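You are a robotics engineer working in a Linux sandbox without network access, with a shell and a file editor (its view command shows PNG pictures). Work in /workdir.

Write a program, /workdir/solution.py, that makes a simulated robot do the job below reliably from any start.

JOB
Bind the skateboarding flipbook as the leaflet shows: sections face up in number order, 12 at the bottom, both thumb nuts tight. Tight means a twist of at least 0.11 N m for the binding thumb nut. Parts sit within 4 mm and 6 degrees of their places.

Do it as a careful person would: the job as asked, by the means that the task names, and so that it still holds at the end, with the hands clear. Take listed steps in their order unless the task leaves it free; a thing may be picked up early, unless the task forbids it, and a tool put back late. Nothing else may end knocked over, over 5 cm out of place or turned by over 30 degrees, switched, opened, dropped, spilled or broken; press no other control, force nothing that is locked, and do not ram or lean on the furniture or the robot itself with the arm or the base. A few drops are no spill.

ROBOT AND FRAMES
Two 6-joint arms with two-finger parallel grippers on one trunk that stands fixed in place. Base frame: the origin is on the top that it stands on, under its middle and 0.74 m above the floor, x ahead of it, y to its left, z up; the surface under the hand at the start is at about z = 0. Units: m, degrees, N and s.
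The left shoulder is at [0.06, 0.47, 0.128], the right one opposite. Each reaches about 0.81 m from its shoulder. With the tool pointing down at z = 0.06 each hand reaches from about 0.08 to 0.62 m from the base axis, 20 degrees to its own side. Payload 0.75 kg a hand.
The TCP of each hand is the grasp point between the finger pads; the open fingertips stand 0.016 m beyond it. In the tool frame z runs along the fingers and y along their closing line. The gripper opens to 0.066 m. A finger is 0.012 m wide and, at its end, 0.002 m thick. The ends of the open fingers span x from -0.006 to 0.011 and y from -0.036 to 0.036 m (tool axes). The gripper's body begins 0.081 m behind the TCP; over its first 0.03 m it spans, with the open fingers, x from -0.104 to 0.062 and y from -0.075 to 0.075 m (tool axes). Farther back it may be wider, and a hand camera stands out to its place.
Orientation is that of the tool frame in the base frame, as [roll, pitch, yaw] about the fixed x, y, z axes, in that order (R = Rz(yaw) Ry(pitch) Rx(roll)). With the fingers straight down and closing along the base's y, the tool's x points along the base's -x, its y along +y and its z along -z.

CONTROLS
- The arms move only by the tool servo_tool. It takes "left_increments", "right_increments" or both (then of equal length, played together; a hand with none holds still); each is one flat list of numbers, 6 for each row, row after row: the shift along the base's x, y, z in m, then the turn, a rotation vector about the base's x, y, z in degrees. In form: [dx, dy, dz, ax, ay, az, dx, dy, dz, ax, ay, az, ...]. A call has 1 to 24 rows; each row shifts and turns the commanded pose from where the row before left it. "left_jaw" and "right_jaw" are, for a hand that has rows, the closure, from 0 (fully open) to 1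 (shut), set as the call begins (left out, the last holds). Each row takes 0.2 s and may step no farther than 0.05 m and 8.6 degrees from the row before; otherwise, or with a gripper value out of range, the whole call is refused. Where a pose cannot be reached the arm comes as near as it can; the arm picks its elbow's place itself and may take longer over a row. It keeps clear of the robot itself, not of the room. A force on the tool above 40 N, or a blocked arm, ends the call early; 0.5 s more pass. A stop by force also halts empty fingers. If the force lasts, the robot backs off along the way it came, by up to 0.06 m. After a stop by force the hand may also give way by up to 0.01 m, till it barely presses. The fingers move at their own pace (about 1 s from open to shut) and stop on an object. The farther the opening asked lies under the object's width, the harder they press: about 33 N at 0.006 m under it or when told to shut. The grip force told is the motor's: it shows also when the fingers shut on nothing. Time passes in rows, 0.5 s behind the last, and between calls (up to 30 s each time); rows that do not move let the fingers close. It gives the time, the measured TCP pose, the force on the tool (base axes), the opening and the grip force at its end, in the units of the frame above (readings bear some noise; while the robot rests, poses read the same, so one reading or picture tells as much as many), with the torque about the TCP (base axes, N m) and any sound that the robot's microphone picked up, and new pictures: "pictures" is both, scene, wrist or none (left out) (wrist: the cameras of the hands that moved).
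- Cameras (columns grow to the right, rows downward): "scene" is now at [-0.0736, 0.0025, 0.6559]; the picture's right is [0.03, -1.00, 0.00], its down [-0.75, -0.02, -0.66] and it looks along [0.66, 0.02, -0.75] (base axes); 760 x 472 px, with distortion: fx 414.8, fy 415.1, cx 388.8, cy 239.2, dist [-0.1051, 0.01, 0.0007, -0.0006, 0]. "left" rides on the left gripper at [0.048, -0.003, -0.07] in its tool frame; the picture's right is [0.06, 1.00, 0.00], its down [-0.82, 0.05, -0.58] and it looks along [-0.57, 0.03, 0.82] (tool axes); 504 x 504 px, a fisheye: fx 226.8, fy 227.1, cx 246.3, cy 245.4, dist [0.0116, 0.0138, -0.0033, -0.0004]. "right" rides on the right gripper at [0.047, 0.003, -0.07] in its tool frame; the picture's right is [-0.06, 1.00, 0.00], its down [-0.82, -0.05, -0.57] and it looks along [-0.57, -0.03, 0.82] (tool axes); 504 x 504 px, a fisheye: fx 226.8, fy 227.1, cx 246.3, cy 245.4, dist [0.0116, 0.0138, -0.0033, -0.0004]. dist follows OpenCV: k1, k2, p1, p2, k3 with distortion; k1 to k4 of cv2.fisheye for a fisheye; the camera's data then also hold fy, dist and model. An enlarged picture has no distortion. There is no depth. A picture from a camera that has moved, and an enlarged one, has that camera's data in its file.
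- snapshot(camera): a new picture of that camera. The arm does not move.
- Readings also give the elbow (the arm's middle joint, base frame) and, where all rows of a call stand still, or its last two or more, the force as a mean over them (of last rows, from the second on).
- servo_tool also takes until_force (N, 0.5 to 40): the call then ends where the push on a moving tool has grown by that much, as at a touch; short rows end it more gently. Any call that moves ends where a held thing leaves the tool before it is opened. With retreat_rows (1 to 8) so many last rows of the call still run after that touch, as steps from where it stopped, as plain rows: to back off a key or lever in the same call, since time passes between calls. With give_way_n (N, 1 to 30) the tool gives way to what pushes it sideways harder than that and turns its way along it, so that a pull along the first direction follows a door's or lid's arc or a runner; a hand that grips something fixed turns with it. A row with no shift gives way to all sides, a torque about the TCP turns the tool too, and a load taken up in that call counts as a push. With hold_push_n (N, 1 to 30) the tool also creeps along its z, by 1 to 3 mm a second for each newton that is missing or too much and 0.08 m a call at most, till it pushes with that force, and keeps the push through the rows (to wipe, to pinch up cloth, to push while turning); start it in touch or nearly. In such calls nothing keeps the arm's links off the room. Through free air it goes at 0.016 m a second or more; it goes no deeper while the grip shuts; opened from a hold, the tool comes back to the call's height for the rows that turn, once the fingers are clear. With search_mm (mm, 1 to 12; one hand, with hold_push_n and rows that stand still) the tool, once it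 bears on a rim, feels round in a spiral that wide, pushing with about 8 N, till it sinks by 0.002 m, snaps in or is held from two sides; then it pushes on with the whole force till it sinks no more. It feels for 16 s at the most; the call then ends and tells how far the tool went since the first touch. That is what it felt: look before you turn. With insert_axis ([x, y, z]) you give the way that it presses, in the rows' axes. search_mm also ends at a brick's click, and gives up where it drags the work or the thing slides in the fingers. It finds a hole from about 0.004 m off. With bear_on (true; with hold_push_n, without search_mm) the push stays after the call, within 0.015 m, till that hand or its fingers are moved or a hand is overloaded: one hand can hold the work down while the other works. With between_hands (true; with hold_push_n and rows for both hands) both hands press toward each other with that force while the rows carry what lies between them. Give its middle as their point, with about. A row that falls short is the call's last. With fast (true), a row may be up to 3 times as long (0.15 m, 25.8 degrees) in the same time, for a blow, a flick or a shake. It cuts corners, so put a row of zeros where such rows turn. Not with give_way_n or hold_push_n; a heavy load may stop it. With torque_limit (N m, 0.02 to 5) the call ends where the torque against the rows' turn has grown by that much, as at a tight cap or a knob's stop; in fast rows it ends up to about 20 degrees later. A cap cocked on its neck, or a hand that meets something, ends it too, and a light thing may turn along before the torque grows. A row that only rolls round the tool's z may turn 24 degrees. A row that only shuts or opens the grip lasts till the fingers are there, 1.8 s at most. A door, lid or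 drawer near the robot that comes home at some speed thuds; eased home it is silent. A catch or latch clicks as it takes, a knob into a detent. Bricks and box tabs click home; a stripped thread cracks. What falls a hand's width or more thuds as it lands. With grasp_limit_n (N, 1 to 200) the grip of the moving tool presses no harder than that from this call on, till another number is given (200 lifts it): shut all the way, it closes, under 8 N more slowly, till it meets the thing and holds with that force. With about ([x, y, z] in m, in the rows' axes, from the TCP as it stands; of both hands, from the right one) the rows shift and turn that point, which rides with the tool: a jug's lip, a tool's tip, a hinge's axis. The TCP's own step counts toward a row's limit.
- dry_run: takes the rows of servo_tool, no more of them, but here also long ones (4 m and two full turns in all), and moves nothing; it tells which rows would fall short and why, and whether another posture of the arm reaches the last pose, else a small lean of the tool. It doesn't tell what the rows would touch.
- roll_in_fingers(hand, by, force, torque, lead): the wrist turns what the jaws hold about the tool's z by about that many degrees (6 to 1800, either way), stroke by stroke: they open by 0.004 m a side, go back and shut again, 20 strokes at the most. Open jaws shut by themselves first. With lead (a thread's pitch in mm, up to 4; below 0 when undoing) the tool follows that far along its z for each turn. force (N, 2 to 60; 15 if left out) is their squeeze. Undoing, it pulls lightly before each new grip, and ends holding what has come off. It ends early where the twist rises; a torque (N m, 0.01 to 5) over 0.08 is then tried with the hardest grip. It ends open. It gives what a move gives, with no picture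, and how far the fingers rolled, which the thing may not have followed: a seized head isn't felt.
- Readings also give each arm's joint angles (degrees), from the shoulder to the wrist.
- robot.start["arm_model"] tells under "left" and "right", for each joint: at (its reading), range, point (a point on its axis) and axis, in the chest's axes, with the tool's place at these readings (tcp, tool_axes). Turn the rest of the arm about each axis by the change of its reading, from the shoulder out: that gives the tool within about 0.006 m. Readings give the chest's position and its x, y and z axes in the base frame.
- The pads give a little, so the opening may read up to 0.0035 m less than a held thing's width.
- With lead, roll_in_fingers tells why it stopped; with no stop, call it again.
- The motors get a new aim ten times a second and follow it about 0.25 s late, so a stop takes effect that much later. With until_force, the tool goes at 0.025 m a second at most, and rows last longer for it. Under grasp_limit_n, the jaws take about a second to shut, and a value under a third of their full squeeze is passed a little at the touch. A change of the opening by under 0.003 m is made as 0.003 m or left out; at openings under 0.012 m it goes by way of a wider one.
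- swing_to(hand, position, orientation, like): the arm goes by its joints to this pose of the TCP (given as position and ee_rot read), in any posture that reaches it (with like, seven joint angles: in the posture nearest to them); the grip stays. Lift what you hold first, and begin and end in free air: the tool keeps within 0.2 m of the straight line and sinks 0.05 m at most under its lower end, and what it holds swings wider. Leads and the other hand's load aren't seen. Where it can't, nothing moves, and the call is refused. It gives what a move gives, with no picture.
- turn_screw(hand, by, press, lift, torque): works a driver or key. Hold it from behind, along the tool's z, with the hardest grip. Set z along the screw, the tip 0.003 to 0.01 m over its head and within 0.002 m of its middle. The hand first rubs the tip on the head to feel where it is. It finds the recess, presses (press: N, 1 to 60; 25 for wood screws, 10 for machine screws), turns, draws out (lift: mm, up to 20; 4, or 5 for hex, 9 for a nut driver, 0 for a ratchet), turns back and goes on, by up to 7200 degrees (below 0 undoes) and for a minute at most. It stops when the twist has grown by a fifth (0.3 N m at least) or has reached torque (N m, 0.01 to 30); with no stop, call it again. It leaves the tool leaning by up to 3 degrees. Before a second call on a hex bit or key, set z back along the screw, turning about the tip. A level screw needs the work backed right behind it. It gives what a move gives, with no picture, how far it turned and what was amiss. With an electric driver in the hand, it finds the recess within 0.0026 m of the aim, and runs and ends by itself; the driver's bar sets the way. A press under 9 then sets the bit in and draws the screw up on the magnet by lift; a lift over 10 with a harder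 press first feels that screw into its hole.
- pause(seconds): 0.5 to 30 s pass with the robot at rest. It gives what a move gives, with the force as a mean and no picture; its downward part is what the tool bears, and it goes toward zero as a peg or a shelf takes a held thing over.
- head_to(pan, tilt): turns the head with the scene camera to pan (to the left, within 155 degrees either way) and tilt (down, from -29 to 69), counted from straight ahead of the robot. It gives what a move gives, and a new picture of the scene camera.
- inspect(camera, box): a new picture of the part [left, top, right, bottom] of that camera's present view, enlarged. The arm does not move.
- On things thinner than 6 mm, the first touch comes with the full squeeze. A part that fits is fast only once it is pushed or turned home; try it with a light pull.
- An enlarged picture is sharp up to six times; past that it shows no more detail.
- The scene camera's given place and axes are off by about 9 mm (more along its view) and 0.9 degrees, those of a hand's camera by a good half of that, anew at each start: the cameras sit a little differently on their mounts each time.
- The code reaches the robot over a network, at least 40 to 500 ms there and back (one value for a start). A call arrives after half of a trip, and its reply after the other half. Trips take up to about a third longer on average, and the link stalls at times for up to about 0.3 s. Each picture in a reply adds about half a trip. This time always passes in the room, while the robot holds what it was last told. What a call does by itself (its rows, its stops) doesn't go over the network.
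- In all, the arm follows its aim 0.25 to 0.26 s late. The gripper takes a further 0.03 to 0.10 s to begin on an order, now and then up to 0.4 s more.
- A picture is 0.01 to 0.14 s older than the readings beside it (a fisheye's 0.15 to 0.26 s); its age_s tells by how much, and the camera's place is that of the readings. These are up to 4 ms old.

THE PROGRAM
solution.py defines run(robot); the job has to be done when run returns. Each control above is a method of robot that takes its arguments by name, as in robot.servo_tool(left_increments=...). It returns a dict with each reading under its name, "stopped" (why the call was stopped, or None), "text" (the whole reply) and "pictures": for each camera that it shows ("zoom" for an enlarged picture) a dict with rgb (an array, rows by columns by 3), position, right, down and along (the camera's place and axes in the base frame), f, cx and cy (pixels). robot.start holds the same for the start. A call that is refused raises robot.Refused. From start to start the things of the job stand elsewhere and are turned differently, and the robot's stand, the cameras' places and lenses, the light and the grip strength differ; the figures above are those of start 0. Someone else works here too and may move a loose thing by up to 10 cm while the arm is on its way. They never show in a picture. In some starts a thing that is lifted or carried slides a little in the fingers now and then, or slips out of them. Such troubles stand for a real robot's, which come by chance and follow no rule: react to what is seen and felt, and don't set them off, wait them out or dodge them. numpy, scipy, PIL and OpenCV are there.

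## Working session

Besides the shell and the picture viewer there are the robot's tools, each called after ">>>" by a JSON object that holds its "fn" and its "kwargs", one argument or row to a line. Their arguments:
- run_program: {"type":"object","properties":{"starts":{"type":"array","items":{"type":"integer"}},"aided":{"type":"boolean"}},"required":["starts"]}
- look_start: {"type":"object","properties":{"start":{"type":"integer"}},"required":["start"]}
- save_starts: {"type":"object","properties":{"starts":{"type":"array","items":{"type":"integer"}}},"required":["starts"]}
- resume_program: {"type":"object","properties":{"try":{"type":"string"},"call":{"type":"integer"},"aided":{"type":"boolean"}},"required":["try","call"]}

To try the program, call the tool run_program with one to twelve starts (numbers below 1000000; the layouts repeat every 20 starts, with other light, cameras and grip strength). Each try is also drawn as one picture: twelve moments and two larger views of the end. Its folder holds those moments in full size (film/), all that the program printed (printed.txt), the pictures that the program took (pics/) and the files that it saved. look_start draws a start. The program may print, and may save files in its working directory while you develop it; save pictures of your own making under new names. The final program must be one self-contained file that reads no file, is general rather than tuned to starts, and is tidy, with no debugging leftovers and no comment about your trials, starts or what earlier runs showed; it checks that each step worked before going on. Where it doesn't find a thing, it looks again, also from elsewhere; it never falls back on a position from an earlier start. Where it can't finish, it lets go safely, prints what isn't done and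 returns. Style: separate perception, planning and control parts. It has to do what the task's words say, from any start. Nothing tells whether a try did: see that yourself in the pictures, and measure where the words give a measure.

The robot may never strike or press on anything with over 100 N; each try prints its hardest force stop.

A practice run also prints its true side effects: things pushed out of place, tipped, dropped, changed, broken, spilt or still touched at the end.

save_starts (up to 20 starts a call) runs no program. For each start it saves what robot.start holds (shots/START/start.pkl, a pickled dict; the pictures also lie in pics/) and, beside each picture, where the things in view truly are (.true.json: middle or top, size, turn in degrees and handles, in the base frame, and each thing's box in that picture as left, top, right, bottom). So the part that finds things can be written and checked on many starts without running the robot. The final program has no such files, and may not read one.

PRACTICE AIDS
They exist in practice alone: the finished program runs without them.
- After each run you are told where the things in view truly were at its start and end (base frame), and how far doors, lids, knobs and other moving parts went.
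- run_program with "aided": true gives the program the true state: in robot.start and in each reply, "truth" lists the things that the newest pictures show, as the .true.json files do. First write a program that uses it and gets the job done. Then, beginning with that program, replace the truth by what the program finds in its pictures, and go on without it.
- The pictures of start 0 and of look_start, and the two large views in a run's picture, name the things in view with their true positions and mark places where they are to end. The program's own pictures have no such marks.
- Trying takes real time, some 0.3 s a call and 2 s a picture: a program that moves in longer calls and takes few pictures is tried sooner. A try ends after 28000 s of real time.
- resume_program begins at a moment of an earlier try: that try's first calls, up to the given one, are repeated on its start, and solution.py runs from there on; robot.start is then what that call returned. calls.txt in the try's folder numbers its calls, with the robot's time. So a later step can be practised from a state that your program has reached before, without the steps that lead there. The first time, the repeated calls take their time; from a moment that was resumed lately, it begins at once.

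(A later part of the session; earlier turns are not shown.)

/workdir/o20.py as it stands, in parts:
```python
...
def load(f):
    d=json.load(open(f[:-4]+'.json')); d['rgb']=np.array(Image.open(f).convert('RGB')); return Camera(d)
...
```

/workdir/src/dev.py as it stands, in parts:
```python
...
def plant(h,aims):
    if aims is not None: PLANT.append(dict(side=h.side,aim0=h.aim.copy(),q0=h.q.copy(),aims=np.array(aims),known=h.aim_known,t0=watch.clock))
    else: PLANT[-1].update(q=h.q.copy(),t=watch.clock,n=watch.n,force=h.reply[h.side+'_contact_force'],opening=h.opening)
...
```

```bash
cd /workdir; cat src/f_close.py src/dev.py; cat mk.sh mkres.sh ev.sh; cat src/x2.py
```

```text
# ---------------------------------------------------------------- perception: close views

POST_TOP, POST_RADIUS, POST_CHAMFER = 66.7 * MM, 2.5 * MM, 1 * MM
BRASS_TINT = np.array([-0.5, 1.3, -0.8])
NUT_HEIGHT, NUT_KNURL, NUT_RADIUS, NUT_FACE, NUT_BORE = np.array([13, 10.4, 9, 8.38, 2.87]) * MM


def brassiness(rgb):
    logs = np.log(rgb + 10)
    return np.minimum(logs @ [-0.7, 1, -0.3], logs @ [0, 0.6, -0.6] - 0.15)


def brass_spots(camera, plane, half):
    """Places and strengths of the patches that look like a post's tip, in a part of a level plane."""
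    pitch = 0.25 * MM
    xs, ys = (np.arange(-h - 6 * MM, h + 6 * MM, pitch) for h in half)
    shade = cv2.morphologyEx(brassiness(camera.flatten(plane, xs, ys)[0]), cv2.MORPH_CLOSE, disc(15))  # fills the glare
    radius = np.hypot(*np.mgrid[-18:19, -18:19]) * pitch
    spot, ring = radius < 2.3 * MM, (radius > 3 * MM) & (radius < 4.5 * MM)
    response = cv2.filter2D(shade, -1, spot / spot.sum() - ring / ring.sum())
    rows, columns = np.nonzero((response == cv2.dilate(response, disc(17))) & (response > 0.05))
    return np.stack([xs[rows], ys[columns], 0 * xs[rows]], -1), response[rows, columns]


def fit_tips(camera, pose, places, spread):
    """A pose fitted by the far rims of the post tips at these places in it, or None."""
    away = places - pose.inner(camera.pose.p)
    edges = np.vstack([circle_edges(place - Z * POST_CHAMFER, POST_RADIUS, arc(way, -100, 100, 21)) for place, way in zip(places, away)])
    scale = camera.f[0] * MM / np.linalg.norm(away[0])
    pose, agreed = fit_outline(camera, pose, edges, BRASS_TINT, spread, (1.2 * scale, 0.6 * scale, 0.6 * scale), 4, halo=1.5)
    log("  tips", round(agreed, 2))
    return pose if agreed > 0.75 else None


def find_posts(camera, guess, reach):
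    """The pose midway between the posts' tips, searched within reach of a guess, or None."""
    peaks, strength = brass_spots(camera, guess, (HOLE_PITCH / 2 + reach, reach))
    apart = peaks[None] - peaks[:, None]
    paired = (np.abs(apart[..., 0] - HOLE_PITCH) < 3.5 * MM) & (np.abs(apart[..., 1]) < 5 * MM)
    if not paired.any():
        return None
    first, second = np.unravel_index((paired * np.minimum(strength[None], strength[:, None])).argmax(), paired.shape)
    way = apart[first, second]
    pose = guess @ level((peaks[first] + peaks[second]) / 2, np.degrees(np.arctan2(way[1], way[0])))
    pose.p = camera.pose.p + (pose.p - camera.pose.p) * HOLE_PITCH / np.linalg.norm(way)
    return fit_tips(camera, pose, HOLES, [2, 2, 4, 0.01, 0.01, 3])


def find_post(camera, guess, reach):
    """The tip of one post, at the height of a guess and within reach of it, or None."""
    peaks, strength = brass_spots(camera, level(guess), (reach, reach))
    strength = strength * (np.linalg.norm(peaks, axis=1) < reach)
    if not strength.any():
        return None
    pose = fit_tips(camera, level(guess + peaks[strength.argmax()]), np.zeros((1, 3)), [2, 2] + [0.01] * 4)
    return None if pose is None else pose.p


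def fit_lying(camera, pose, shape):
    """A part that lies about level near a pose, or None."""
    pose, agreed = fit_outline(camera, pose, shape.outline(pose.inner(camera.pose.p)), shape.tint,
                               [6, 6, 3, 0.1, 0.1, 3], (16, 10, 6, 3, 3), 10, halo=0.5)
    log("  lying", round(agreed, 2))
    return level(pose.p, pose.yaw) if agreed > 0.7 else None


def looks_like(camera, pose, part):
    """Whether the face in this pose has a part's colour and bears its number."""
    shape = part.shape
    face = pose.outer(shape.middle + grid(around(10, 4) * MM, around(0.3, 0.1) * shape.length, 0))
    red, green, blue = (np.median(camera.colours(camera.project(face)), 0) + 4) * mat_balance(camera.rgb + 4)
    log("  warmth", round((red - blue) / (red + blue), 2), round(green))
    if (red > 1.33 * blue) != (shape is COVER) or (shape is BAR and green > 135):
        return False
    if part.number is None:
        return True
    scores = np.max([read_number(camera, pose @ Pose(Y * along)) for along in around(3, 3) * MM], 0)
    log("  number", part.number, scores.argmax() + 1, round(scores[part.number - 1], 2), round(scores.max(), 2))
    return scores[part.number - 1] > max(0.5, scores.max() - 0.02)


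def lies_in_place(camera, place, part):
    """Whether a part lies on top of the stack, at its place."""
    pose, agreed = fit_outline(camera, place, part.shape.outline(place.inner(camera.pose.p)), None,
                               [1.5, 1.5, 0.5, 0.2, 0.2, 1], (6, 4, 3, 3), 8, halo=0.5, within=1.2)
    log("  in place", round(agreed, 2), aside(pose.outer(HOLES) - place.outer(HOLES)) / MM)
    return agreed > 0.7 and aside(pose.outer(HOLES) - place.outer(HOLES)).max() < 4 * MM and looks_like(camera, pose, part)


def seek_card(camera, guess, part, heights):
    """The pose, if any, of a card that lies anyhow with its middle at about one of these heights near a guess."""
    shape, eye = part.shape, guess.inner(camera.pose.p)
    centring = np.array([shape.middle, 0 * Z, 0 * Z])
    outline = shape.outline(eye, 5 * MM) - centring
    edges = np.vstack([outline, shape.rims(eye) - centring])
    middle, yaws, shifts = guess.outer(shape.middle), grid(0, 0, around(18, 3)), grid(*[around(18, 2)] * 2, 0) * MM
    rough, fits = [], []
    for height, pitch, roll in product(heights, around(18, 9), around(12, 12)):
        start = level([*middle[:2], height], guess.yaw) @ Pose(R=turn([pitch, roll, 0]))
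        start = search_outline(camera, start, outline[::2], yaws, shifts, 1.5 * MM)
        rough.append(fit_outline(camera, start, outline, None, [3, 3, 5, 5, 5, 3], (7, 4, 3), 8))
    for (pose, _), yaw in product(sorted(rough, key=lambda fit: -fit[1])[:30], (0, 180)):
        fits.append(fit_outline(camera, pose @ level(0 * Z, yaw), edges, None, [3, 3, 3, 3, 3, 3], (4, 3, 3), 8))
    for pose, agreed in sorted(fits, key=lambda fit: -fit[1])[:20]:
        pose = pose @ Pose(-shape.middle)
        log("  sought", round(agreed, 2), pose.outer(shape.middle) / MM, round(pose.yaw, 1), round(pose.tilt, 1))
        if agreed > (0.5 if part.number else 0.7) and looks_like(camera, pose, part):
            return [pose]
    return []


def seek_bar(camera, guess):
    """The poses, along the line of sight, of the dark patch near a guess that is most like the bar."""
    return [level(camera.on_plane(camera.project(pose.p), height), pose.yaw)
            for pose in TopView(camera, guess.p, (0.13, 0.13)).strays(BAR, [], 1) for height in np.arange(13, 75, 12) * MM]


def refine_lying(camera, guesses, shape):
    """The best fit to an enlarged picture from these rough poses, or None; level where that fits as well."""
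    fits = []
    for guess, tilt in product(guesses, (0.1, 6)):
        eye, centre = guess.inner(camera.pose.p), guess @ Pose(shape.middle)
        edges = np.vstack([shape.outline(eye, 2 * MM), shape.rims(eye)]) - [shape.middle, 0 * Z, 0 * Z]
        scale = camera.f[0] * MM / np.linalg.norm(eye)
        centre, agreed = fit_outline(camera, centre if tilt > 1 else level(centre.p, centre.yaw), edges, None, [4, 4, 6, tilt, tilt, 5],
                                     np.array([4, 2.5, 1.5, 0.8, 0.8]) * scale, 8, halo=1.0, within=0.4 * scale)
        fits.append((agreed - 0.01 * tilt, centre))
    agreed, centre = max(fits, key=lambda fit: fit[0])
    log("  refined", round(agreed, 2), centre.p / MM, round(centre.yaw, 1), round(centre.tilt, 1))
    lowest = MAT_TOP + shape.thickness
    if centre.p[2] < lowest + 2 * MM:
        centre.p = camera.on_plane(camera.project(centre.p), lowest)
    return centre @ Pose(-shape.middle) if agreed > 0.45 else None


def fit_held(camera, held, shape, slide=8, pivot=12):
    """The pose in the tool frame of a part that may have slid (mm) and pivoted (degrees) from a guess, or None."""
    across, up = Y * np.sign(held.R[1, 0]), unit(held.R[:, 2] * [1, 0, 1])
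    pose = camera.tool @ Pose(held.p * [1, 0, 1], np.c_[across, np.cross(up, across), up])
    eye = pose.inner(camera.pose.p)
    edges = np.vstack([shape.outline(eye, 4 * MM), shape.rims(eye)])
    shifts = grid([-0.4, 0.4], np.arange(-slide, slide + 0.1, 0.5), np.arange(-0.75 * slide, slide, 1.5)) * MM
    pose = search_outline(camera, pose, edges, grid(np.arange(-pivot, pivot + 1, 3), 0, 0), shifts)
    eye = pose.inner(camera.pose.p)
    edges = np.vstack([shape.outline(eye, 2 * MM), shape.rims(eye)])
    pose, agreed = fit_outline(camera, pose, edges, None, [0.7, 0.7, 1.5, 3, 0.6, 0.8], (5, 3, 3), 5)
    log("  held", round(agreed, 2), held.to(camera.tool.inverse() @ pose) / [MM, MM, MM, 1, 1, 1])
    return camera.tool.inverse() @ pose if agreed > 0.5 else None


def fit_nut(camera, guess, reach, rise, tilt):
    """A nut's pose, at the middle of its top face, or None. It may be so far (mm, degrees) off a guess."""
    eye = guess.inner(camera.pose.p)
    pose = guess @ level(0 * Z, np.degrees(np.arctan2(eye[1], eye[0])))
    edges = np.vstack([circle_edges(0 * Z, NUT_FACE, arc(X, 95, 265, 24)),
                       circle_edges(0 * Z, NUT_BORE, arc(X, 0, 345, 24)) * [[1], [1], [-1]],
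                       circle_edges(-Z * NUT_KNURL, NUT_RADIUS, arc(X, -45, 45, 10))])
    across = np.arange(-reach, reach + 0.1, 0.6)
    pose = search_outline(camera, pose, edges, grid(0, around(tilt, 5), 0), grid(across, across, around(rise, 1.5)) * MM)
    scale = camera.f[0] * MM / np.linalg.norm(pose.p - camera.pose.p)
    spread = [1, 1, min(rise, 1.5), min(tilt, 1), min(tilt, 3), 0.01]
    pose, agreed = fit_outline(camera, pose, edges, None, spread, (0.8 * scale, 0.5 * scale, 0.5 * scale), 5, False, within=0.25 * scale)
    log("  nut", round(agreed, 2), pose.p / MM, pose.R[:2, 2] * 57, camera.tool.inner(pose.p) / MM)
    return pose if agreed > 0.65 else None


import pickle
np.set_printoptions(precision=2,suppress=True,linewidth=170)
KEEP=[]
LOG=[]
def log(*a): LOG.append(' '.join(str(x) for x in a))
def keep(name,cam,/,**k):
    import copy
    c=copy.copy(cam); c.rgb=c.rgb.astype(np.uint8)
    d={a:((b.p,b.R) if isinstance(b,Pose) else b) for a,b in c.__dict__.items()}
    KEEP.append((name,d,{a:((b.p,b.R) if isinstance(b,Pose) else b) for a,b in k.items()}))
def dump():
    print({k:n for k in ('SLIPPED','RETRY','FAILED','SEEK','MISGRIP','HALT','MOVED','STOPPED','SOUND','REFUSED','TWIST') for n in [sum(l.startswith(k) for l in LOG)] if n})
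    pickle.dump(KEEP,open('keep.pkl','wb')); pickle.dump(PLANT,open('plant.pkl','wb')); open('states.txt','w').write(repr(STATES)); open('log.txt','w').write('\n'.join(LOG)+'\n')
def undump(f):
    out=[]
    for name,d,k in pickle.load(open(f,'rb')):
        fix=lambda d:{a:(Pose(*b) if isinstance(b,tuple) and len(b)==2 and np.shape(b[1])==(3,3) else b) for a,b in d.items()}
        c=Camera.__new__(Camera); c.__dict__=fix(d); c.rgb=c.rgb.astype(np.float32); out.append((name,c,fix(k)))
    return out
UNITS=np.array([MM,MM,MM,1,1,1])
WORDS='one two three four five six seven eight nine ten eleven twelve'.split()
SEEN={}; KEYS=set()
def short(n):
    return 'section %d'%(WORDS.index(n.split()[-1])+1) if n.startswith('card section') else n
def watch(robot):
    for name in ('servo_tool','snapshot','inspect','head_to','pause','swing_to','dry_run'):
        def wrap(f,name=name):
            def g(**k):
                r=f(**k); watch.n+=1; watch.clock=r.get('clock',watch.clock)
                for l in r.get('text','').split('\n'):
                    if any(w in l.lower() for w in ('sound','heard','thud','crack','click','microph')) or ('short' in l and name!='dry_run'): log('SOUND',watch.n,l[:200])
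                if r.get('stopped'): log('STOPPED',watch.n,r['stopped'])
                nuts=[]; moved=[]
                for t in r.get('truth') or []:
                    n=short(t['name'])
                    if 'nut' in n: nuts.append(t); continue
                    o=SEEN.get(n)
                    if o is not None and n!=watch.held and np.linalg.norm(np.array(o['centre'])-t['centre'])>.0035: moved.append((n,o['centre'],t['centre'],t['yaw'],t['tilt']))
                    SEEN[n]=t
                if moved: log('MOVED',watch.n,len(moved),*moved[0])
                for t in nuts:
                    c=np.array(t['centre'])
                    if c[2]<.03 and all(np.linalg.norm(c-k)>.004 for k in watch.spots): watch.spots.append(c); log('NUTAT',watch.n,t['centre'],t['tilt'])
                if nuts: watch.nuts=[(t['centre'],t['yaw'],t['tilt']) for t in nuts]
                return r
            return g
        setattr(robot,name,wrap(getattr(robot,name)))
    watch.n=0; watch.spots=[]; watch.held=None; watch.clock=0; watch.nuts=[]
def tr(name):
    t=SEEN.get(name); return t and (t['centre'],t['yaw'],t['tilt'])
PLANT=[]; STATES={}; FAULTS=[]
def plant(h,aims):
    if aims is not None: PLANT.append(dict(side=h.side,aim0=h.aim.copy(),q0=h.q.copy(),aims=np.array(aims),known=h.aim_known,t0=watch.clock))
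    else: PLANT[-1].update(q=h.q.copy(),t=watch.clock,n=watch.n,force=h.reply[h.side+'_contact_force'],opening=h.opening)
def fault(where,hand):
    if FAULTS and FAULTS[0][0]==where:
        f=FAULTS.pop(0); log('FAULT',f)
        if len(f)>1: hand.travel(aloft(hand.pose).moved(np.array(f[1])*MM,f[2]),rest=2)
        w=hand.held_width; hand.hold(2,opening=min(w+.011,.066)); hand.hold(3,opening=.01); hand.held_width=w; hand.hold()
def save_state(arms,s,f):
    P=lambda p:(p.p.tolist(),p.R.tolist())
    STATES[watch.n]=dict(jig=P(s.jig),nuts=[list(map(float,n)) for n in s.nuts],corr=P(s.head.correction),top=s.stack_top,pads=s.pads[::37].round(4).tolist(),bare=len(f.bare),
      bound=[P(p.home) for p in s.bound],loose=[(p.name,P(p.home),P(p.pose)) for p in s.loose],
      hands=[dict(errors=h.chain.errors.tolist(),aim=h.aim.tolist(),sags=[(a.round(2).tolist(),c.round(2).tolist()) for a,c in h.sags],told=P(h.told_mount),mount=P(h.mount),posts=P(s.posts[h])) for h in arms.hands])
    log('STATE',watch.n)
def resume(robot):
    d=STATE; watch(robot); arms=Arms(robot); s=Scene(robot,arms); f=Fastener(arms,s); f.bare=f.bare[2-d['bare']:]
    s.jig=Pose(*d['jig']); s.nuts=[np.array(n) for n in d['nuts']]; s.head.correction=Pose(*d['corr']); s.stack_top=d['top']; s.pads=np.array(d['pads'])
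    s.bound=s.loose[:len(s.loose)-len(d['loose'])]
    for p,a in zip(s.bound,d.get('bound',[])): p.home=Pose(*a)
    s.bound=[p for p in s.bound if p.home]
    s.loose=s.loose[len(s.loose)-len(d['loose']):]
    for p,(n,a,b) in zip(s.loose,d['loose']): p.home,p.pose=Pose(*a),Pose(*b)
    for h,e in zip(arms.hands,d['hands']):
        h.chain=Chain(h.side,e['errors']); h.sags=[(np.array(a),np.array(c)) for a,c in e['sags']]
        h.look(); h.told_mount=Pose(*e['told']); h.mount=Pose(*e['mount']); s.posts[h]=Pose(*e['posts'])
    return arms,s,Stacker(arms,s),f
#!/bin/bash
cd /workdir/src && cat a_geometry.py b_kinematics.py c_control.py d_edges.py e_survey.py f_close.py g_plan.py g2_arms.py h_job.py dev.py "$@" > ../solution.py
#!/bin/bash
# mkres.sh rundir call experiment
cd /workdir; python -c "print('STATE='+repr(eval(open('runs/$1/states.txt').read())[$2]))" > src/state.py; ./mk.sh state.py $3
#!/bin/bash
# ev.sh run start [n]: events after the last FAULT
awk '/^FAULT/{buf=""} {buf=buf $0 "\n"} END{printf "%s",buf}' runs/$1_start$2/log.txt | grep -vE "^  (warmth|number|lying|held|tips|File|  )|^Trace|^card|^posts" | awk '/sought/{if(p)next; p=1; print; next} {p=0; print}' | head -${3:-14} | cut -c1-170
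def run(robot):
    import traceback
    watch(robot)
    arms = Arms(robot); scene = Scene(robot, arms); stacker = Stacker(arms, scene); fastener = Fastener(arms, scene)
    rng=np.random.default_rng(int(robot.start['left_position'][0]*1e4)+int(robot.start['right_position'][2]*1e4))
    f=None
    try:
        scene.survey()
        for hand in arms.hands: scene.calibrate(hand)
        hit={int(rng.integers(1,11)):int(rng.choice([3,4,4,5,5])),int(rng.integers(12,14)):int(rng.integers(1,6))}
        for i in range(14):
            part=scene.loose[0]; way=(scene.jig.p-part.pose.p)*[1,1,0]/MM; f=None
            if i in hit: f=[("lift",),("carry",),("carry",way*.3,[0,0,0]),("carry",way*rng.uniform(.5,.9),[0,0,0]),("beside",),("over",)][hit[i]]
            FAULTS[:]=[f] if f else []
            save_state(arms, scene, fastener)
            t=watch.n
            stacker.stack(part)
            if f or watch.n-t>55: print(part.name,f and f[0],hit.get(i),'ok',watch.n-t)
        for i in range(2):
            way=(scene.jig.p-scene.nuts[0])*[1,1,0]/MM
            k=int(rng.integers(0,3)); f=[("nut carry",),("nut carry",way*rng.uniform(.2,.8),[0,0,0]),("nut beside",)][k] if i==1 else None
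            FAULTS[:]=[f] if f else []
            save_state(arms, scene, fastener); t=watch.n
            fastener.fasten(); print('nut',f and k,'ok',watch.n-t)
    except Exception as e:
        print('FAIL',f,repr(e)); log(traceback.format_exc())
    dump()
    arms.park()
```

```bash
cd /workdir; cat src/a_geometry.py; cat src/d_edges.py
```

```text
"""Binds the flipbook: sections 12 to 1, front cover and spine bar over the posts, then both thumb nuts."""
from itertools import product

import cv2
import numpy as np
from scipy.ndimage import map_coordinates
from scipy.optimize import least_squares, linear_sum_assignment, nnls
from scipy.spatial.transform import Rotation

MM = 0.001
X, Y, Z = np.eye(3)


class Unfinished(Exception):
    """The job can't be carried on."""


class Slipped(Exception):
    """What a hand held has left its fingers."""


# ---------------------------------------------------------------- geometry

def turn(vector):
    """Rotation matrix of a rotation vector in degrees."""
    return cv2.Rodrigues(np.radians(np.asarray(vector, float)))[0]


def turn_vector(matrix):
    return Rotation.from_matrix(matrix).as_rotvec(degrees=True)


def unit(v):
    return v / (np.linalg.norm(v, axis=-1, keepdims=True) + 1e-12)


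def grid(xs, ys, zs):
    return np.stack(np.meshgrid(xs, ys, zs), -1).reshape(-1, 3).astype(float)


def around(reach, step):
    return np.arange(-(reach // step), reach // step + 1) * step


def aside(shift):
    """The level length of a shift."""
    return np.linalg.norm(np.asarray(shift)[..., :2], axis=-1)


class Pose:
    """A rigid frame: origin p and axes R (columns)."""

    def __init__(self, p=(0, 0, 0), R=np.eye(3)):
        self.p, self.R = np.array(p, float), np.array(R, float)

    def __matmul__(self, other):
        return Pose(self.p + self.R @ other.p, self.R @ other.R)

    def inverse(self):
        return Pose(-self.p @ self.R, self.R.T)

    def outer(self, points):
        return np.asarray(points) @ self.R.T + self.p

    def inner(self, points):
        return (np.asarray(points) - self.p) @ self.R

    def moved(self, shift, vector=(0, 0, 0)):
        """Shifted, and turned about its own origin, along the outer axes."""
        return Pose(self.p + shift, turn(vector) @ self.R)

    def to(self, other):
        """The shift and the rotation vector that lead to the other pose."""
        return np.r_[other.p - self.p, turn_vector(other.R @ self.R.T)]

    @property
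    def yaw(self):
        return np.degrees(np.arctan2(self.R[1, 0], self.R[0, 0]))

    @property
    def tilt(self):
        return np.degrees(np.arccos(min(self.R[2, 2], 1)))


def level(p, yaw=0.0):
    return Pose(p, turn(Z * yaw))


class Camera:
    """A picture with its lens model and its pose (x right, y down, z along)."""

    def __init__(self, picture, pose=None):
        self.rgb = np.asarray(picture["rgb"], np.float32)
        u, _, vt = np.linalg.svd(np.array([picture[k] for k in ("right", "down", "along")], float).T)
        self.given = Pose(picture["position"], u @ vt)
        self.pose = pose or self.given
        self.model = picture.get("model")
        self.dist = np.array(picture.get("dist", np.zeros(5)), float)
        self.f = np.array([picture["f"], picture.get("fy", picture["f"])], float)
        self.c = np.array([picture["cx"], picture["cy"]], float) - (0.5 if self.model else 0.0)

    def project(self, points, pose=None):
        local = (pose or self.pose).inner(points)
        if self.model == "fisheye":
            radius = np.hypot(local[..., 0], local[..., 1]) + 1e-12
            angle = np.arctan2(radius, local[..., 2])
            bent = angle * np.polyval(np.r_[self.dist[::-1], 1], angle ** 2)
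            flat = local[..., :2] * (bent / radius)[..., None]
        else:
            flat = local[..., :2] / np.maximum(local[..., 2:], 1e-6)
            if self.model:
                k1, k2, p1, p2, k3 = self.dist
                x, y = flat[..., 0], flat[..., 1]
                r2 = np.minimum(x * x + y * y, 2.0)
                gain = 1 + r2 * (k1 + r2 * (k2 + r2 * k3))
                flat = np.stack([x * gain + 2 * p1 * x * y + p2 * (r2 + 2 * x * x),
                                 y * gain + p1 * (r2 + 2 * y * y) + 2 * p2 * x * y], -1)
        return flat * self.f + self.c

    def rays(self, pixels):
        pixels = np.asarray(pixels, float)
        matrix = np.array([[self.f[0], 0, self.c[0]], [0, self.f[1], self.c[1]], [0, 0, 1]])
        undistort = cv2.fisheye.undistortPoints if self.model == "fisheye" else cv2.undistortPoints
        flat = undistort(pixels.reshape(-1, 1, 2), matrix, self.dist).reshape(pixels.shape)
        return unit(np.concatenate([flat, np.ones_like(flat[..., :1])], -1)) @ self.pose.R.T

    def on_plane(self, pixels, z):
        rays = self.rays(pixels)
        return self.pose.p + rays * ((z - self.pose.p[2]) / rays[..., 2])[..., None]

    def sees(self, pixels, margin=3):
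        size = np.array(self.rgb.shape[1::-1])
        inside = ((pixels > margin) & (pixels < size - 1 - margin)).all(-1)
        if self.model == "fisheye":
            inside &= np.linalg.norm(pixels - self.c, axis=-1) < 1.06 * self.f[0]
        return inside

    def colours(self, pixels):
        flat = np.asarray(pixels, float).reshape(-1, 2).T[::-1]
        channels = [map_coordinates(self.rgb[..., k], flat, order=1) for k in range(3)]
        return np.stack(channels, -1).reshape(np.shape(pixels)[:-1] + (3,))

    def flatten(self, pose, xs, ys):
        """The plane z = 0 of a pose as a picture: rows follow xs, columns follow ys."""
        grid = np.stack(np.broadcast_arrays(xs[:, None], ys[None], 0.0), -1)
        pixels = self.project(pose.outer(grid))
        seen = self.sees(pixels, 0)
        pixels = pixels.astype(np.float32)
        return cv2.remap(self.rgb, pixels[..., 0], pixels[..., 1], cv2.INTER_LINEAR) * seen[..., None], seen


# ---------------------------------------------------------------- perception: outlines

FINGER_TIP = np.array([[8.6, 0.1, 14.6], [-1.5, -0.2, 13.9]]) * MM  # its corners, y from the pad's plane
FINGER_BACK, FINGER_FRONT = np.array([0.34, 1, -1.93]), np.array([-0.368, 0.104, -1])
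HOLE_PITCH, HOLE_RADIUS, PART_WIDTH = 37 * MM, 3 * MM, 56 * MM
HOLES = np.array([-X, X]) * HOLE_PITCH / 2


def circle_edges(centre, radius, angles):
    normals = np.stack([np.cos(angles), np.sin(angles), 0 * angles], -1)
    return np.stack([centre + normals * radius, np.cross(Z, normals), normals], 1)


def arc(way, first, last, count):
    """Angles in radians, between so many degrees from a direction."""
    return np.arctan2(way[1], way[0]) + np.radians(np.linspace(first, last, count))


class Shape:
    """A flat part. Its frame lies on its top face between the holes, y toward the spine."""

    def __init__(self, length, thickness, spine, grip_depth, colour, tint):
        self.length, self.thickness, self.spine, self.grip_depth = np.array([length, thickness, spine, grip_depth]) * MM
        self.colour = colour
        self.tint = np.array(tint, float)  # the colour channel mix in which it outshines the mat
        self.middle = Y * (self.spine - self.length / 2)

    def outline(self, eye, step=3 * MM):
        """Points, tangents and outward normals of the silhouette seen from a point of its frame."""
        edges = []
        for normal in (X, -X, Y, -Y):
            half, extent = (PART_WIDTH / 2, self.length / 2)[::1 if normal[0] else -1]
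            centre, tangent = self.middle + normal * half, np.cross(Z, normal)
            if (eye - centre) @ normal > 0:
                centre = centre - Z * self.thickness
            for along in np.linspace(2 * MM - extent, extent - 2 * MM, int(2 * extent / step) + 2):
                edges.append([centre + tangent * along, tangent, normal])
        return np.array(edges)

    def corners(self, border=0.0):
        return self.middle + np.array([X + Y, X - Y, -X - Y, Y - X]) * (np.array([PART_WIDTH, self.length, 0]) / 2 + border)

    def turned_round(self, pose):
        return pose @ level(2 * self.middle, 180)

    def rims(self, eye):
        """The same for the silhouettes of the two holes."""
        edges = np.vstack([circle_edges(hole, HOLE_RADIUS, np.linspace(0, 2 * np.pi, 16, endpoint=False)) for hole in HOLES])
        edges[:, 2] *= -1
        edges[((eye - edges[:, 0]) * edges[:, 2]).sum(1) > 0, 0, 2] -= self.thickness
        return edges


SECTION = Shape(104, 2.5, 10, 6.5, "white", (1, 0, 0))
COVER = Shape(104, 2, 10, 5.5, "brown", (1.3, -1.3, 0))
BAR = Shape(18, 4, 9, 5, "black", (1, -1.5, 0.5))


def finger_corners(opening, sign):
    flip = np.array([1, sign, 1])
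    near, far = (FINGER_TIP + Y * opening / 2) * flip
    return near, far, FINGER_BACK * flip, FINGER_FRONT * flip


def finger_outline(opening):
    edges = []
    for sign in (-1, 1):
        near, far, back, front = finger_corners(opening, sign)
        for start, way, length, normal in ((near, back, 22, Z), (near, far - near, 9, -sign * Y), (far, front, 22, -sign * Y)):
            first = 4 if way is back else 1
            edges += [[start + unit(way) * s * MM, unit(way), normal] for s in np.linspace(first, length, 14)]
    return np.array(edges)


def hidden_by_gripper(camera, points, margin=0.015):
    """Which points a hand's camera sees behind its fingers or the gripper's body."""
    if not hasattr(camera, "tool"):
        return np.zeros(np.shape(points)[:-1], bool)
    eye = camera.tool.inner(camera.pose.p)
    rays = unit(camera.tool.inner(points) - eye)
    hidden = rays[..., 2] < 0.3
    for sign in (-1, 1):
        near, far, back, front = finger_corners(camera.opening, sign)
        inside = near + (unit(back) + unit(front)) * 10 * MM - eye
        planes = unit(np.cross([near - eye, near - eye, far - eye], [back, far - near, front]))
        planes *= np.sign(planes @ inside)[:, None]
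        hidden |= (rays @ planes.T > -margin).all(-1)
    return hidden


def find_steps(camera, pixels, normals, tint, reach):
    """Where, along each outward normal, the tinted picture falls most steeply, and by how much."""
    along = np.arange(-reach - 1, reach + 1.01, 0.25)
    profiles = camera.colours(pixels[:, None] + normals[:, None] * along[None, :, None])
    falls, logs = profiles[:, :-8] - profiles[:, 8:], np.log(profiles + 20)
    ratios = logs[:, :-8] - logs[:, 8:]
    if tint is None:
        falls, ratios = np.linalg.norm(falls, axis=-1) / 1.5, np.linalg.norm(ratios, axis=-1)
    else:
        falls, ratios = falls @ tint, ratios @ tint
    along = along[4:-4]
    falls = falls * (np.abs(along - along[ratios.argmax(1)][:, None]) < 2)
    height = falls.max(1)
    weight = np.clip(falls - 0.5 * height[:, None], 0, None)
    return (weight * along).sum(1) / (weight.sum(1) + 1e-9), height


def fit_outline(camera, pose, edges, tint, spread, reaches, least=15, masked=True, halo=0.0, within=1.0):
    """Moves a pose, within a prior spread (mm, degrees; its own axes), till its edges lie on the picture's.

    All edges may seem shifted outward alike, by about halo pixels.
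    Returns the pose and the share of the visible edge points that agree with it."""
    start, spread, x = pose, np.array(spread, float), np.zeros(7)
    agreed = 0.0
    for reach in reaches:
        points = pose.outer(edges[:, 0])
        pixels = camera.project(points)
        tangents = unit(camera.project(pose.outer(edges[:, 0] + edges[:, 1] * 0.2 * MM)) - pixels)
        normals = tangents[:, ::-1] * [1, -1]
        outward = camera.project(pose.outer(edges[:, 0] + edges[:, 2] * 0.2 * MM)) - pixels
        normals *= np.sign((normals * outward).sum(1))[:, None]
        seen = camera.sees(pixels, reach + 2)
        if masked:
            seen &= ~hidden_by_gripper(camera, points)
        offsets, heights = find_steps(camera, pixels, normals, tint, reach)
        use = seen & (heights > least)
        if use.sum() < 10:
            return pose, 0.0
        found = (pixels + normals * offsets[:, None])[use]
        scale = max(0.4 * within, reach / 6)

        def moved(x):
            return start @ Pose(x[:3] * spread[:3] * MM, turn(x[3:6] * spread[3:]))

        def misses(x):
            return ((camera.project(moved(x).outer(edges[use, 0])) - found) * normals[use]).sum(1) + x[6] * halo

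        def cost(x):
            miss = misses(x) / scale
            return np.r_[np.sign(miss) * np.sqrt(np.log1p(miss ** 2)), x]

        x = least_squares(cost, x, diff_step=None, max_nfev=25, xtol=1e-4, ftol=1e-4).x
        pose = moved(x)
        agreed = (np.abs(misses(x)) < within).sum() / seen.sum()
    return pose, agreed


def search_outline(camera, pose, edges, turns, shifts, gap=0.5 * MM):
    """Among these turns and shifts of a pose, the one whose edges meet the most contrast."""
    logs = np.log(cv2.GaussianBlur(camera.rgb, (0, 0), 1.0) + 20)
    best = (-1, pose)
    for vector in turns:
        turned = pose @ Pose(R=turn(vector))
        sides = [turned.outer(edges[:, 0] + edges[:, 2] * side) + (shifts @ pose.R.T)[:, None] for side in (-gap, gap)]
        inner, outer = (np.float32(camera.project(points)) for points in sides)
        inside, outside = (cv2.remap(logs, p[..., 0], p[..., 1], cv2.INTER_LINEAR, borderMode=cv2.BORDER_REPLICATE)
                           for p in (inner, outer))
        contrast = np.abs(inside - outside).max(-1)
        scores = (camera.sees(inner) * contrast / (contrast + 0.08)).mean(1)
        if scores.max() > best[0]:
            best = scores.max(), turned.moved(pose.R @ shifts[scores.argmax()])
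    return best[1]


def locate_camera(camera, sections):
    """The true pose of a hand's camera from the sections on the mat, or None."""
    pivot, edges = Pose(camera.pose.p), []
    for pose in sections:
        way = camera.pose.p - pose.outer(SECTION.middle)
        if way[2] > 0.5 * np.linalg.norm(way):
            own = SECTION.outline(pose.inner(camera.pose.p), 6 * MM)
            edges.append(np.stack([pivot.inner(pose.outer(own[:, 0])), own[:, 1] @ pose.R.T, own[:, 2] @ pose.R.T], 1))
    if len(edges) < 3:
        return None
    fitted, agreed = fit_outline(camera, pivot, np.vstack(edges), SECTION.tint, [15] * 3 + [4] * 3, (24, 16, 10, 6, 3, 3), 35)
    log("  camera", len(edges), round(agreed, 2))
    return pivot @ fitted.inverse() @ camera.pose if agreed > 0.55 else None


def locate_fingers(camera):
    """The camera's mount in the tool frame from the silhouettes of the fingers, and how well they fit."""
    edges = finger_outline(camera.opening)
    shade = np.log(cv2.GaussianBlur(camera.rgb[..., 1], (0, 0), 1.5) + 10)
    shifts = np.stack(np.meshgrid(*[np.arange(-16, 16.1, 1.0) * MM] * 3), -1).reshape(-1, 1, 3)

    def shades(step):
        pixels = camera.project(camera.tool.outer(edges[::3, 0] + edges[::3, 2] * step + shifts))
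        return map_coordinates(shade, np.moveaxis(pixels, -1, 0)[::-1], order=0, mode="nearest")

    contrast = np.minimum(shades(1.2 * MM) - shades(-1.2 * MM), 0.8).mean(1)
    guess = camera.tool @ Pose(shifts[contrast.argmax(), 0])
    fitted, agreed = fit_outline(camera, guess, edges, np.array([0, -1.0, 0]), [3] * 3 + [0.6] * 3, (8, 4, 3), 12, False)
    return fitted.inverse() @ camera.pose, agreed


def fit_arm(hand, sightings, mount):
    """Joint offsets, stand and camera mount that explain the camera's true poses."""
    spread = np.array([3] * 6 + [15] * 3 + [0.7] * 2 + [0.3] * 3 + [0.5] * 3)

    def model(x):
        x = x * spread
        return Chain(hand.side, x[:11]), TIPS.moved(x[11:14] * MM, x[14:]) @ TIPS.inverse() @ mount

    def misses(x):
        chain, mounted = model(x)
        errors = [(chain.tool(q) @ mounted).to(pose) for q, pose in sightings]
        return np.r_[np.ravel(np.array(errors) / ([0.6 * MM] * 3 + [0.15] * 3)), x]

    result = least_squares(misses, np.zeros(len(spread)), loss="soft_l1", f_scale=2.0)
    log("  arm", result.x * spread, "rms", np.sqrt(np.mean(result.fun[:-len(spread)] ** 2)))
    return model(result.x)
```

```bash
cd /workdir; cat devall.py; cat > o26.py <<'E'
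import pickle,glob,numpy as np
np.set_printoptions(precision=2,suppress=True,linewidth=170)
FR=np.array([0.15,1.0,0.3,0.2,0.3,0.2]); RU=np.array([1.0,3.5,2.0,1.5,-2.5,1.5]); ON=np.sign(RU)
S0=np.array([0,-1.2,-0.3,0,0.16,0])
res={}
for f in sorted(glob.glob('runs/035_*/plant.pkl')):
    P=pickle.load(open(f,'rb'))
    for side in ('left','right'):
        seq=[(p['q'],p['aims'][-1]-p['q']-FR*ON) for p in P if p['side']==side and 'q' in p and len(p['aims'])==6 and np.allclose(p['aims'][5]-p['aims'][1],RU,atol=1e-6)]
        hist=[]; em={g:S0.copy() for g in (.2,.4,.6,1)}
        for q,s in seq:
            if hist:
                near=min(reversed(hist),key=lambda k:np.abs(k[0]-q)[:3].sum())[1]
                res.setdefault('near',[]).append(s-near)
                for g in em: res.setdefault(g,[]).append(s-em[g])
                for L,T in ((10,10),(20,5),(10,30),(5,10),(20,10)):
                    w=np.array([np.exp(-np.abs(k[0]-q)[:3].sum()/L-(len(hist)-i)/T) for i,k in enumerate(hist)])+1e-300
                    res.setdefault((L,T),[]).append(s-w@np.array([k[1] for k in hist])/w.sum())
            for g in em: em[g]=em[g]+g*(s-em[g])
            hist.append((q,s))
for k,v in res.items(): v=np.array(v); print(k,len(v),v.std(0),np.percentile(np.abs(v),99,axis=0))
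E
python o26.py
```

```text
exec(''.join(open('/workdir/src/'+f).read() for f in ('a_geometry.py','b_kinematics.py','c_control.py','d_edges.py','e_survey.py','f_close.py','g_plan.py','g2_arms.py','h_job.py','dev.py')))
from mos import mos
def log(*a): print(*a)
def bgr(c,name=''):
    im=np.ascontiguousarray(np.clip(c.rgb[...,::-1],0,255).astype(np.uint8)); cv2.putText(im,name,(3,16),0,.55,(0,0,255),1); return im
near 2202 [0.14 0.23 0.37 0.21 0.32 0.3 ] [0.43 0.85 1.25 0.64 1.02 0.82]
0.2 2202 [0.13 0.26 0.4  0.17 0.29 0.23] [0.38 0.78 1.25 0.48 0.82 0.62]
0.4 2202 [0.12 0.25 0.39 0.17 0.29 0.23] [0.37 0.76 1.16 0.53 0.78 0.63]
0.6 2202 [0.13 0.26 0.4  0.18 0.3  0.25] [0.39 0.78 1.19 0.55 0.81 0.65]
1 2202 [0.15 0.29 0.45 0.21 0.35 0.29] [0.45 0.84 1.44 0.61 0.94 0.77]
(10, 10) 2202 [0.14 0.26 0.42 0.18 0.31 0.25] [0.37 0.82 1.34 0.53 0.86 0.68]
(20, 5) 2202 [0.13 0.25 0.4  0.17 0.3  0.23] [0.37 0.78 1.22 0.51 0.81 0.62]
(10, 30) 2202 [0.19 0.3  0.49 0.21 0.36 0.3 ] [0.53 0.89 1.51 0.56 1.   0.76]
(5, 10) 2202 [0.14 0.26 0.41 0.18 0.31 0.26] [0.38 0.8  1.28 0.55 0.85 0.69]
(20, 10) 2202 [0.14 0.27 0.43 0.18 0.31 0.25] [0.37 0.83 1.35 0.51 0.9  0.65]
```

```bash
cd /workdir; cat > o27.py <<'E'
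import pickle,glob,numpy as np
np.set_printoptions(precision=2,suppress=True,linewidth=170)
FR=np.array([0.15,1.0,0.3,0.2,0.3,0.2]); RU=np.array([1.0,3.5,2.0,1.5,-2.5,1.5]); ON=np.sign(RU)
S0=np.array([0,-1.2,-0.3,0,0.16,0])
for f in sorted(glob.glob('runs/035_*/plant.pkl')):
    P=pickle.load(open(f,'rb'))
    for side in ('left','right'):
        seq=[(p['n'],p['aims'][-1]-p['q']-FR*ON) for p in P if p['side']==side and 'q' in p and len(p['aims'])==6 and np.allclose(p['aims'][5]-p['aims'][1],RU,atol=1e-6)]
        em=S0.copy(); E=[]
        for n,s in seq: em=em+.4*(s-em); E.append(em-S0)
        E=np.array(E)
        print(f[5:16],side[0],len(E),np.abs(E).max(0),E[-5:].mean(0), 'halts',sum(not p['known'] for p in P if p['side']==side))
E
python o27.py; grep -n -A12 "^== nut" runs/035_start85/log.txt | sed -n 1,40p | cut -c1-200
```

```text
035_start80 l 140 [0.39 1.67 3.4  0.6  1.89 0.63] [-0.18  0.7  -1.87 -0.24  1.34  0.26] halts 1
035_start80 r 47 [0.26 0.64 0.7  0.81 0.69 0.73] [ 0.16 -0.5  -0.05 -0.41  0.17 -0.03] halts 1
035_start81 l 85 [1.04 1.77 2.09 0.7  1.07 0.67] [-0.91 -1.35  1.44  0.67 -0.62  0.52] halts 0
035_start81 r 40 [0.2  0.21 0.68 0.18 0.71 0.23] [ 0.05 -0.07 -0.47  0.    0.54 -0.08] halts 1
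035_start82 l 97 [0.28 0.66 1.27 0.48 0.75 0.42] [ 0.02 -0.23  0.22  0.28 -0.01  0.21] halts 0
035_start82 r 58 [0.15 0.33 0.42 0.3  0.32 0.35] [ 0.02 -0.24  0.12  0.23  0.2   0.03] halts 1
035_start83 l 92 [0.35 1.27 3.   0.22 1.58 0.74] [ 0.3  -0.07 -0.81 -0.06  0.59  0.62] halts 0
035_start83 r 53 [0.22 0.21 0.4  0.22 0.27 0.36] [-0.13 -0.11 -0.33 -0.02  0.17 -0.25] halts 0
035_start84 l 72 [0.57 0.62 0.82 0.39 0.81 1.45] [-0.29 -0.46 -0.1  -0.29  0.2  -1.33] halts 0
035_start84 r 43 [0.27 0.3  0.4  0.33 0.45 0.51] [ 0.15 -0.15  0.2  -0.19 -0.2   0.35] halts 0
035_start85 l 112 [0.56 0.83 1.84 0.51 1.14 0.84] [ 0.51  0.71 -1.61 -0.43  1.03  0.35] halts 0
035_start85 r 92 [0.35 0.44 0.76 0.39 0.74 0.45] [-0.17 -0.35 -0.11  0.07  0.42 -0.21] halts 0
035_start86 l 48 [0.22 0.25 0.57 0.22 0.3  0.33] [-0.18  0.   -0.01  0.03 -0.02 -0.19] halts 1
035_start86 r 198 [0.41 1.02 2.17 0.58 2.35 1.39] [ 0.02  0.82 -2.1   0.15  1.9  -1.21] halts 0
035_start87 l 95 [0.63 0.87 2.6  0.77 2.32 1.5 ] [ 0.51 -0.28  1.8  -0.53 -1.4   1.38] halts 0
035_start87 r 50 [0.25 0.5  0.47 0.27 0.27 0.41] [-0.13 -0.05 -0.2  -0.01  0.01 -0.23] halts 0
035_start88 l 96 [0.5  0.52 1.3  0.26 1.04 0.55] [-0.27  0.42 -1.08  0.    0.93  0.29] halts 1
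035_start88 r 45 [0.59 0.93 0.59 0.46 0.37 0.52] [-0.19 -0.79  0.21 -0.41  0.33 -0.38] halts 0
035_start89 l 340 [5.37 1.97 3.79 3.43 4.86 6.17] [-5.33 -1.35 -3.53  3.36  4.62 -6.08] halts 0
035_start89 r 42 [0.23 0.56 0.61 0.28 0.37 0.25] [ 0.2   0.37 -0.39 -0.09 -0.04  0.11] halts 0
035_start90 l 144 [0.77 1.01 2.89 0.51 1.25 2.46] [-0.71  0.64 -2.42  0.48  1.11 -2.38] halts 0
035_start90 r 88 [0.2  1.56 1.73 0.43 0.59 0.42] [ 0.12 -1.23  1.23 -0.31 -0.27 -0.15] halts 0
035_start91 l 93 [0.25 1.15 1.36 0.22 0.84 1.15] [-0.02 -0.78  0.92  0.19 -0.39 -1.01] halts 0
035_start91 r 56 [0.37 0.4  0.54 0.44 0.33 0.61] [-0.18 -0.32  0.3  -0.   -0.05 -0.33] halts 0
345:== nut right [0. 1. 0.] 758 1149.5
346-  nut 0.9 [391.08 -61.91  21.31] [-0.13 -0.09] [ 0.66  1.2  30.33]
347-  nut 0.9 [391.17 -62.15  20.69] [-0.01  0.07] [-0.5  -0.38 20.7 ]
348-down [ 1.58 -1.64 -0.18  0.12 -0.54  0.07]
349-  nut 0.93 [388.58 -63.   108.38] [ 0.74 -0.04] [-2.11  0.09  7.16]
350-  tips 1.0
351-post [-0.62  1.11  0.  ]
352-  nut 0.88 [284.05 -25.95  96.97] [-0.17 -0.36] [-2.07  0.1   7.08]
353-on [-0.92 -2.7  -3.87 -0.62  0.36 -0.15] [([0.292, -0.004, 0.078], -65.0, 1), ([0.387, -0.109, 0.016], -49.0, 0)]
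354-pressed [ 0.22 -1.6   1.44 -0.19  0.17  0.37] [([0.291, -0.004, 0.073], -65.0, 0), ([0.387, -0.109, 0.016], -49.0, 0)]
355-  nut 0.91 [281.84  -3.78  78.98] [1.16 2.8 ] [-1.38 -0.49 31.83]
356-around 802 [ 0.19  1.43 -2.06] [([0.291, -0.004, 0.073], -65.0, 3)] ([0.309, -0.008, 0.059], -90.0, 0)
357-  nut 0.91 [282.07  -3.89  78.98] [1.34 3.07] [ 0.46 -2.85 24.52]
--
373:== nut left [ 0. -1.  0.] 870 1318.2
374-  nut 0.34 [298.93  23.79  12.12] [-0.08  0.09] [-5.41 -1.99 45.01]
375-nuts [[300.25  19.07  22.  ]]
376-nuts [[ 376.93 -107.87   22.  ]]
377-nuts [[ 375.91 -109.43   22.  ]
378- [ 297.16   16.73   22.  ]]
379:== nut right [-0.87  0.5   0.  ] 882 1336.2
380-  nut 0.9 [ 378.24 -108.4    20.43] [-0.19  0.04] [-0.58  2.8  36.72]
381-  nut 0.91 [ 378.18 -108.42   20.65] [-0.06  0.01] [ 0.38 -1.25 18.32]
382-  nut 0.91 [ 377.99 -108.67   20.55] [-0.13  0.05] [ 0.33  0.46 21.13]
383-down [ 0.8   0.13 -0.52  0.1   0.08 -0.01]
384-  nut 0.86 [ 377.71 -113.5   106.46] [0.64 0.75] [0.04 0.07 6.07]
385-  tips 0.86
386-post [-0.66  0.59  0.  ]
387-  nut 0.95 [305.19 -17.05  96.42] [-0.16 -0.53] [0.1  0.08 5.98]
388-on [ 0.58  0.28 -1.61  0.16  0.09  0.05] [([0.31, 0.018, 0.017], 2.0, 90), ([0.289, -0.007, 0.076], -55.0, 0)]
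389-pressed [-0.32  0.98  1.51  0.52  0.12  0.07] [([0.31, 0.018, 0.017], 2.0, 90), ([0.291, -0.008, 0.073], -54.0, 0)]
390-  nut 0.88 [281.7   -7.98  78.87] [ 0.2  -0.14] [ 3.31 -3.02 34.43]
391-around 944 [ 0.65  2.04 -2.05] [([0.291, -0.008, 0.073], -54.0, 0)] ([0.31, -0.008, 0.059], -91.0, 0)
--
451:== nut left [ 0. -1.  0.] 1395 2160.5
452-  nut 0.47 [300.11  18.4   21.73] [-0.01  0.12] [ 0.97 -0.45 35.67]
453-nuts [[300.16  19.06  22.  ]]
454:== nut left [ 0. -1.  0.] 1403 2170.9
455-  nut 0.48 [299.82  16.16  26.34] [0.01 0.09] [ 4.8   2.34 33.58]
456-nuts [[300.14  18.75  22.  ]]
```

```bash
cd /workdir; cat o25.py; python o25.py 2>&1 | tail -32 | cut -c1-170
```

```text
import glob,re,numpy as np,sys
np.set_printoptions(precision=1,suppress=True,linewidth=200)
A=lambda s:[np.array(x.replace(',',' ').split(),float) for x in re.findall(r'\[([^\[\]]*)\]',s)]
for r in sorted(glob.glob(sys.argv[1])):
    L=open(r+'/log.txt').read().split('\n')
    for i,l in enumerate(L):
        if l.startswith('pressed'):
            on=A(L[i-1]); pr=A(l); n=[x for x in L[i+1:i+4] if x.startswith('  nut')]
            print(r[-3:],'on',on[0][:3],'pr',pr[0][:3],n[0][5:10],A(n[0])[0][2],A(n[0])[1], re.findall(r'0\.0[67]\d\], [-\d.]+, \d+',l)[-1][:5])
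Traceback (most recent call last):
  File "/workdir/o25.py", line 4, in <module>
    for r in sorted(glob.glob(sys.argv[1])):
                              ~~~~~~~~^^^
IndexError: list index out of range
```

```bash
cd /workdir; python o25.py 'runs/035_*' 2>&1 | tail -32 | cut -c1-170
```

```text
t80 on [-0.5 -0.2 -2.5] pr [0.  0.8 2.3]  0.88 78.73 [0.  0.1] 0.073
t80 on [0.3 0.9 1.7] pr [0.1 0.7 1.9]  0.93 78.93 [-0.5 -0.1] 0.073
t81 on [-0.4 -0.2 -0.3] pr [ 0.3 -0.3  1. ]  0.93 77.4 [-1.  -0.8] 0.073
t81 on [-0.  -0.3 -0.2] pr [ 0.2 -0.3  1.6]  0.91 77.86 [-0.7 -0.3] 0.073
t82 on [-0.   1.4 -2.7] pr [1.2 0.7 2.4]  0.83 77.9 [0.  0.2] 0.073
t82 on [-0.2 -0.1 -1.9] pr [ 0.6 -0.2  0.5]  0.9  77.93 [0.  0.6] 0.073
t83 on [ 0.6 -1.2 -2.2] pr [ 0.6 -0.   0.8]  0.91 78.5 [-0.4 -0.4] 0.073
t83 on [ 0.6  0.2 -2.7] pr [0.2 0.4 1.2]  0.81 78.02 [-0.2 -0.3] 0.073
t84 on [-0.1 -0.4  1.8] pr [-0.1 -0.4  1.9]  0.88 78.2 [-0.4 -0.2] 0.073
t84 on [ 0.2 -0.2 -1.9] pr [0.4 0.3 1.2]  0.95 77.92 [-0.7 -0.3] 0.073
t85 on [-0.9 -2.7 -3.9] pr [ 0.2 -1.6  1.4]  0.91 78.98 [1.2 2.8] 0.073
t85 on [ 0.6  0.3 -1.6] pr [-0.3  1.   1.5]  0.88 78.87 [ 0.2 -0.1] 0.073
t86 on [ 0.6  1.2 -0.7] pr [0.5 0.7 1.7]  0.91 78.04 [0.6 0. ] 0.073
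t86 on [-0.2 -1.7 -4.6] pr [ 0.9 -0.6  1.2]  0.98 78.64 [-0.2 -0.4] 0.073
t87 on [ 1.6 -0.1  1. ] pr [ 1.6 -0.3  1.3]  0.93 79.6 [-0.3 -0.5] 0.073
t87 on [0.9 0.  0.1] pr [0.9 0.  0.1]  0.93 79.25 [-0.2 -0.7] 0.068
t88 on [0.1 0.8 2.2] pr [-0.   0.7  2.4]  0.9  78.94 [-0.5 -0.2] 0.073
t88 on [ 0.7 -0.3 -0.2] pr [ 0.5 -0.4  1.2]  0.91 79.13 [-0.4  0.1] 0.073
t89 on [-0.1 -0.3 -2.2] pr [ 0.5 -0.2  0.9]  0.79 77.46 [-0.  -0.2] 0.073
t90 on [ 1.4 -0.9 -1.6] pr [ 1.  -0.7  1.4]  0.95 80.77 [-0.2  0.5] 0.068
t91 on [ 0.3 -0.1  0.1] pr [ 2.9 -1.1  1.4]  0.91 79.24 [-0.1  0.3] 0.073
t91 on [ 0.1  0.6 -0.6] pr [0.  0.5 0.8]  0.88 78.9 [-0.4  0.1] 0.073
```

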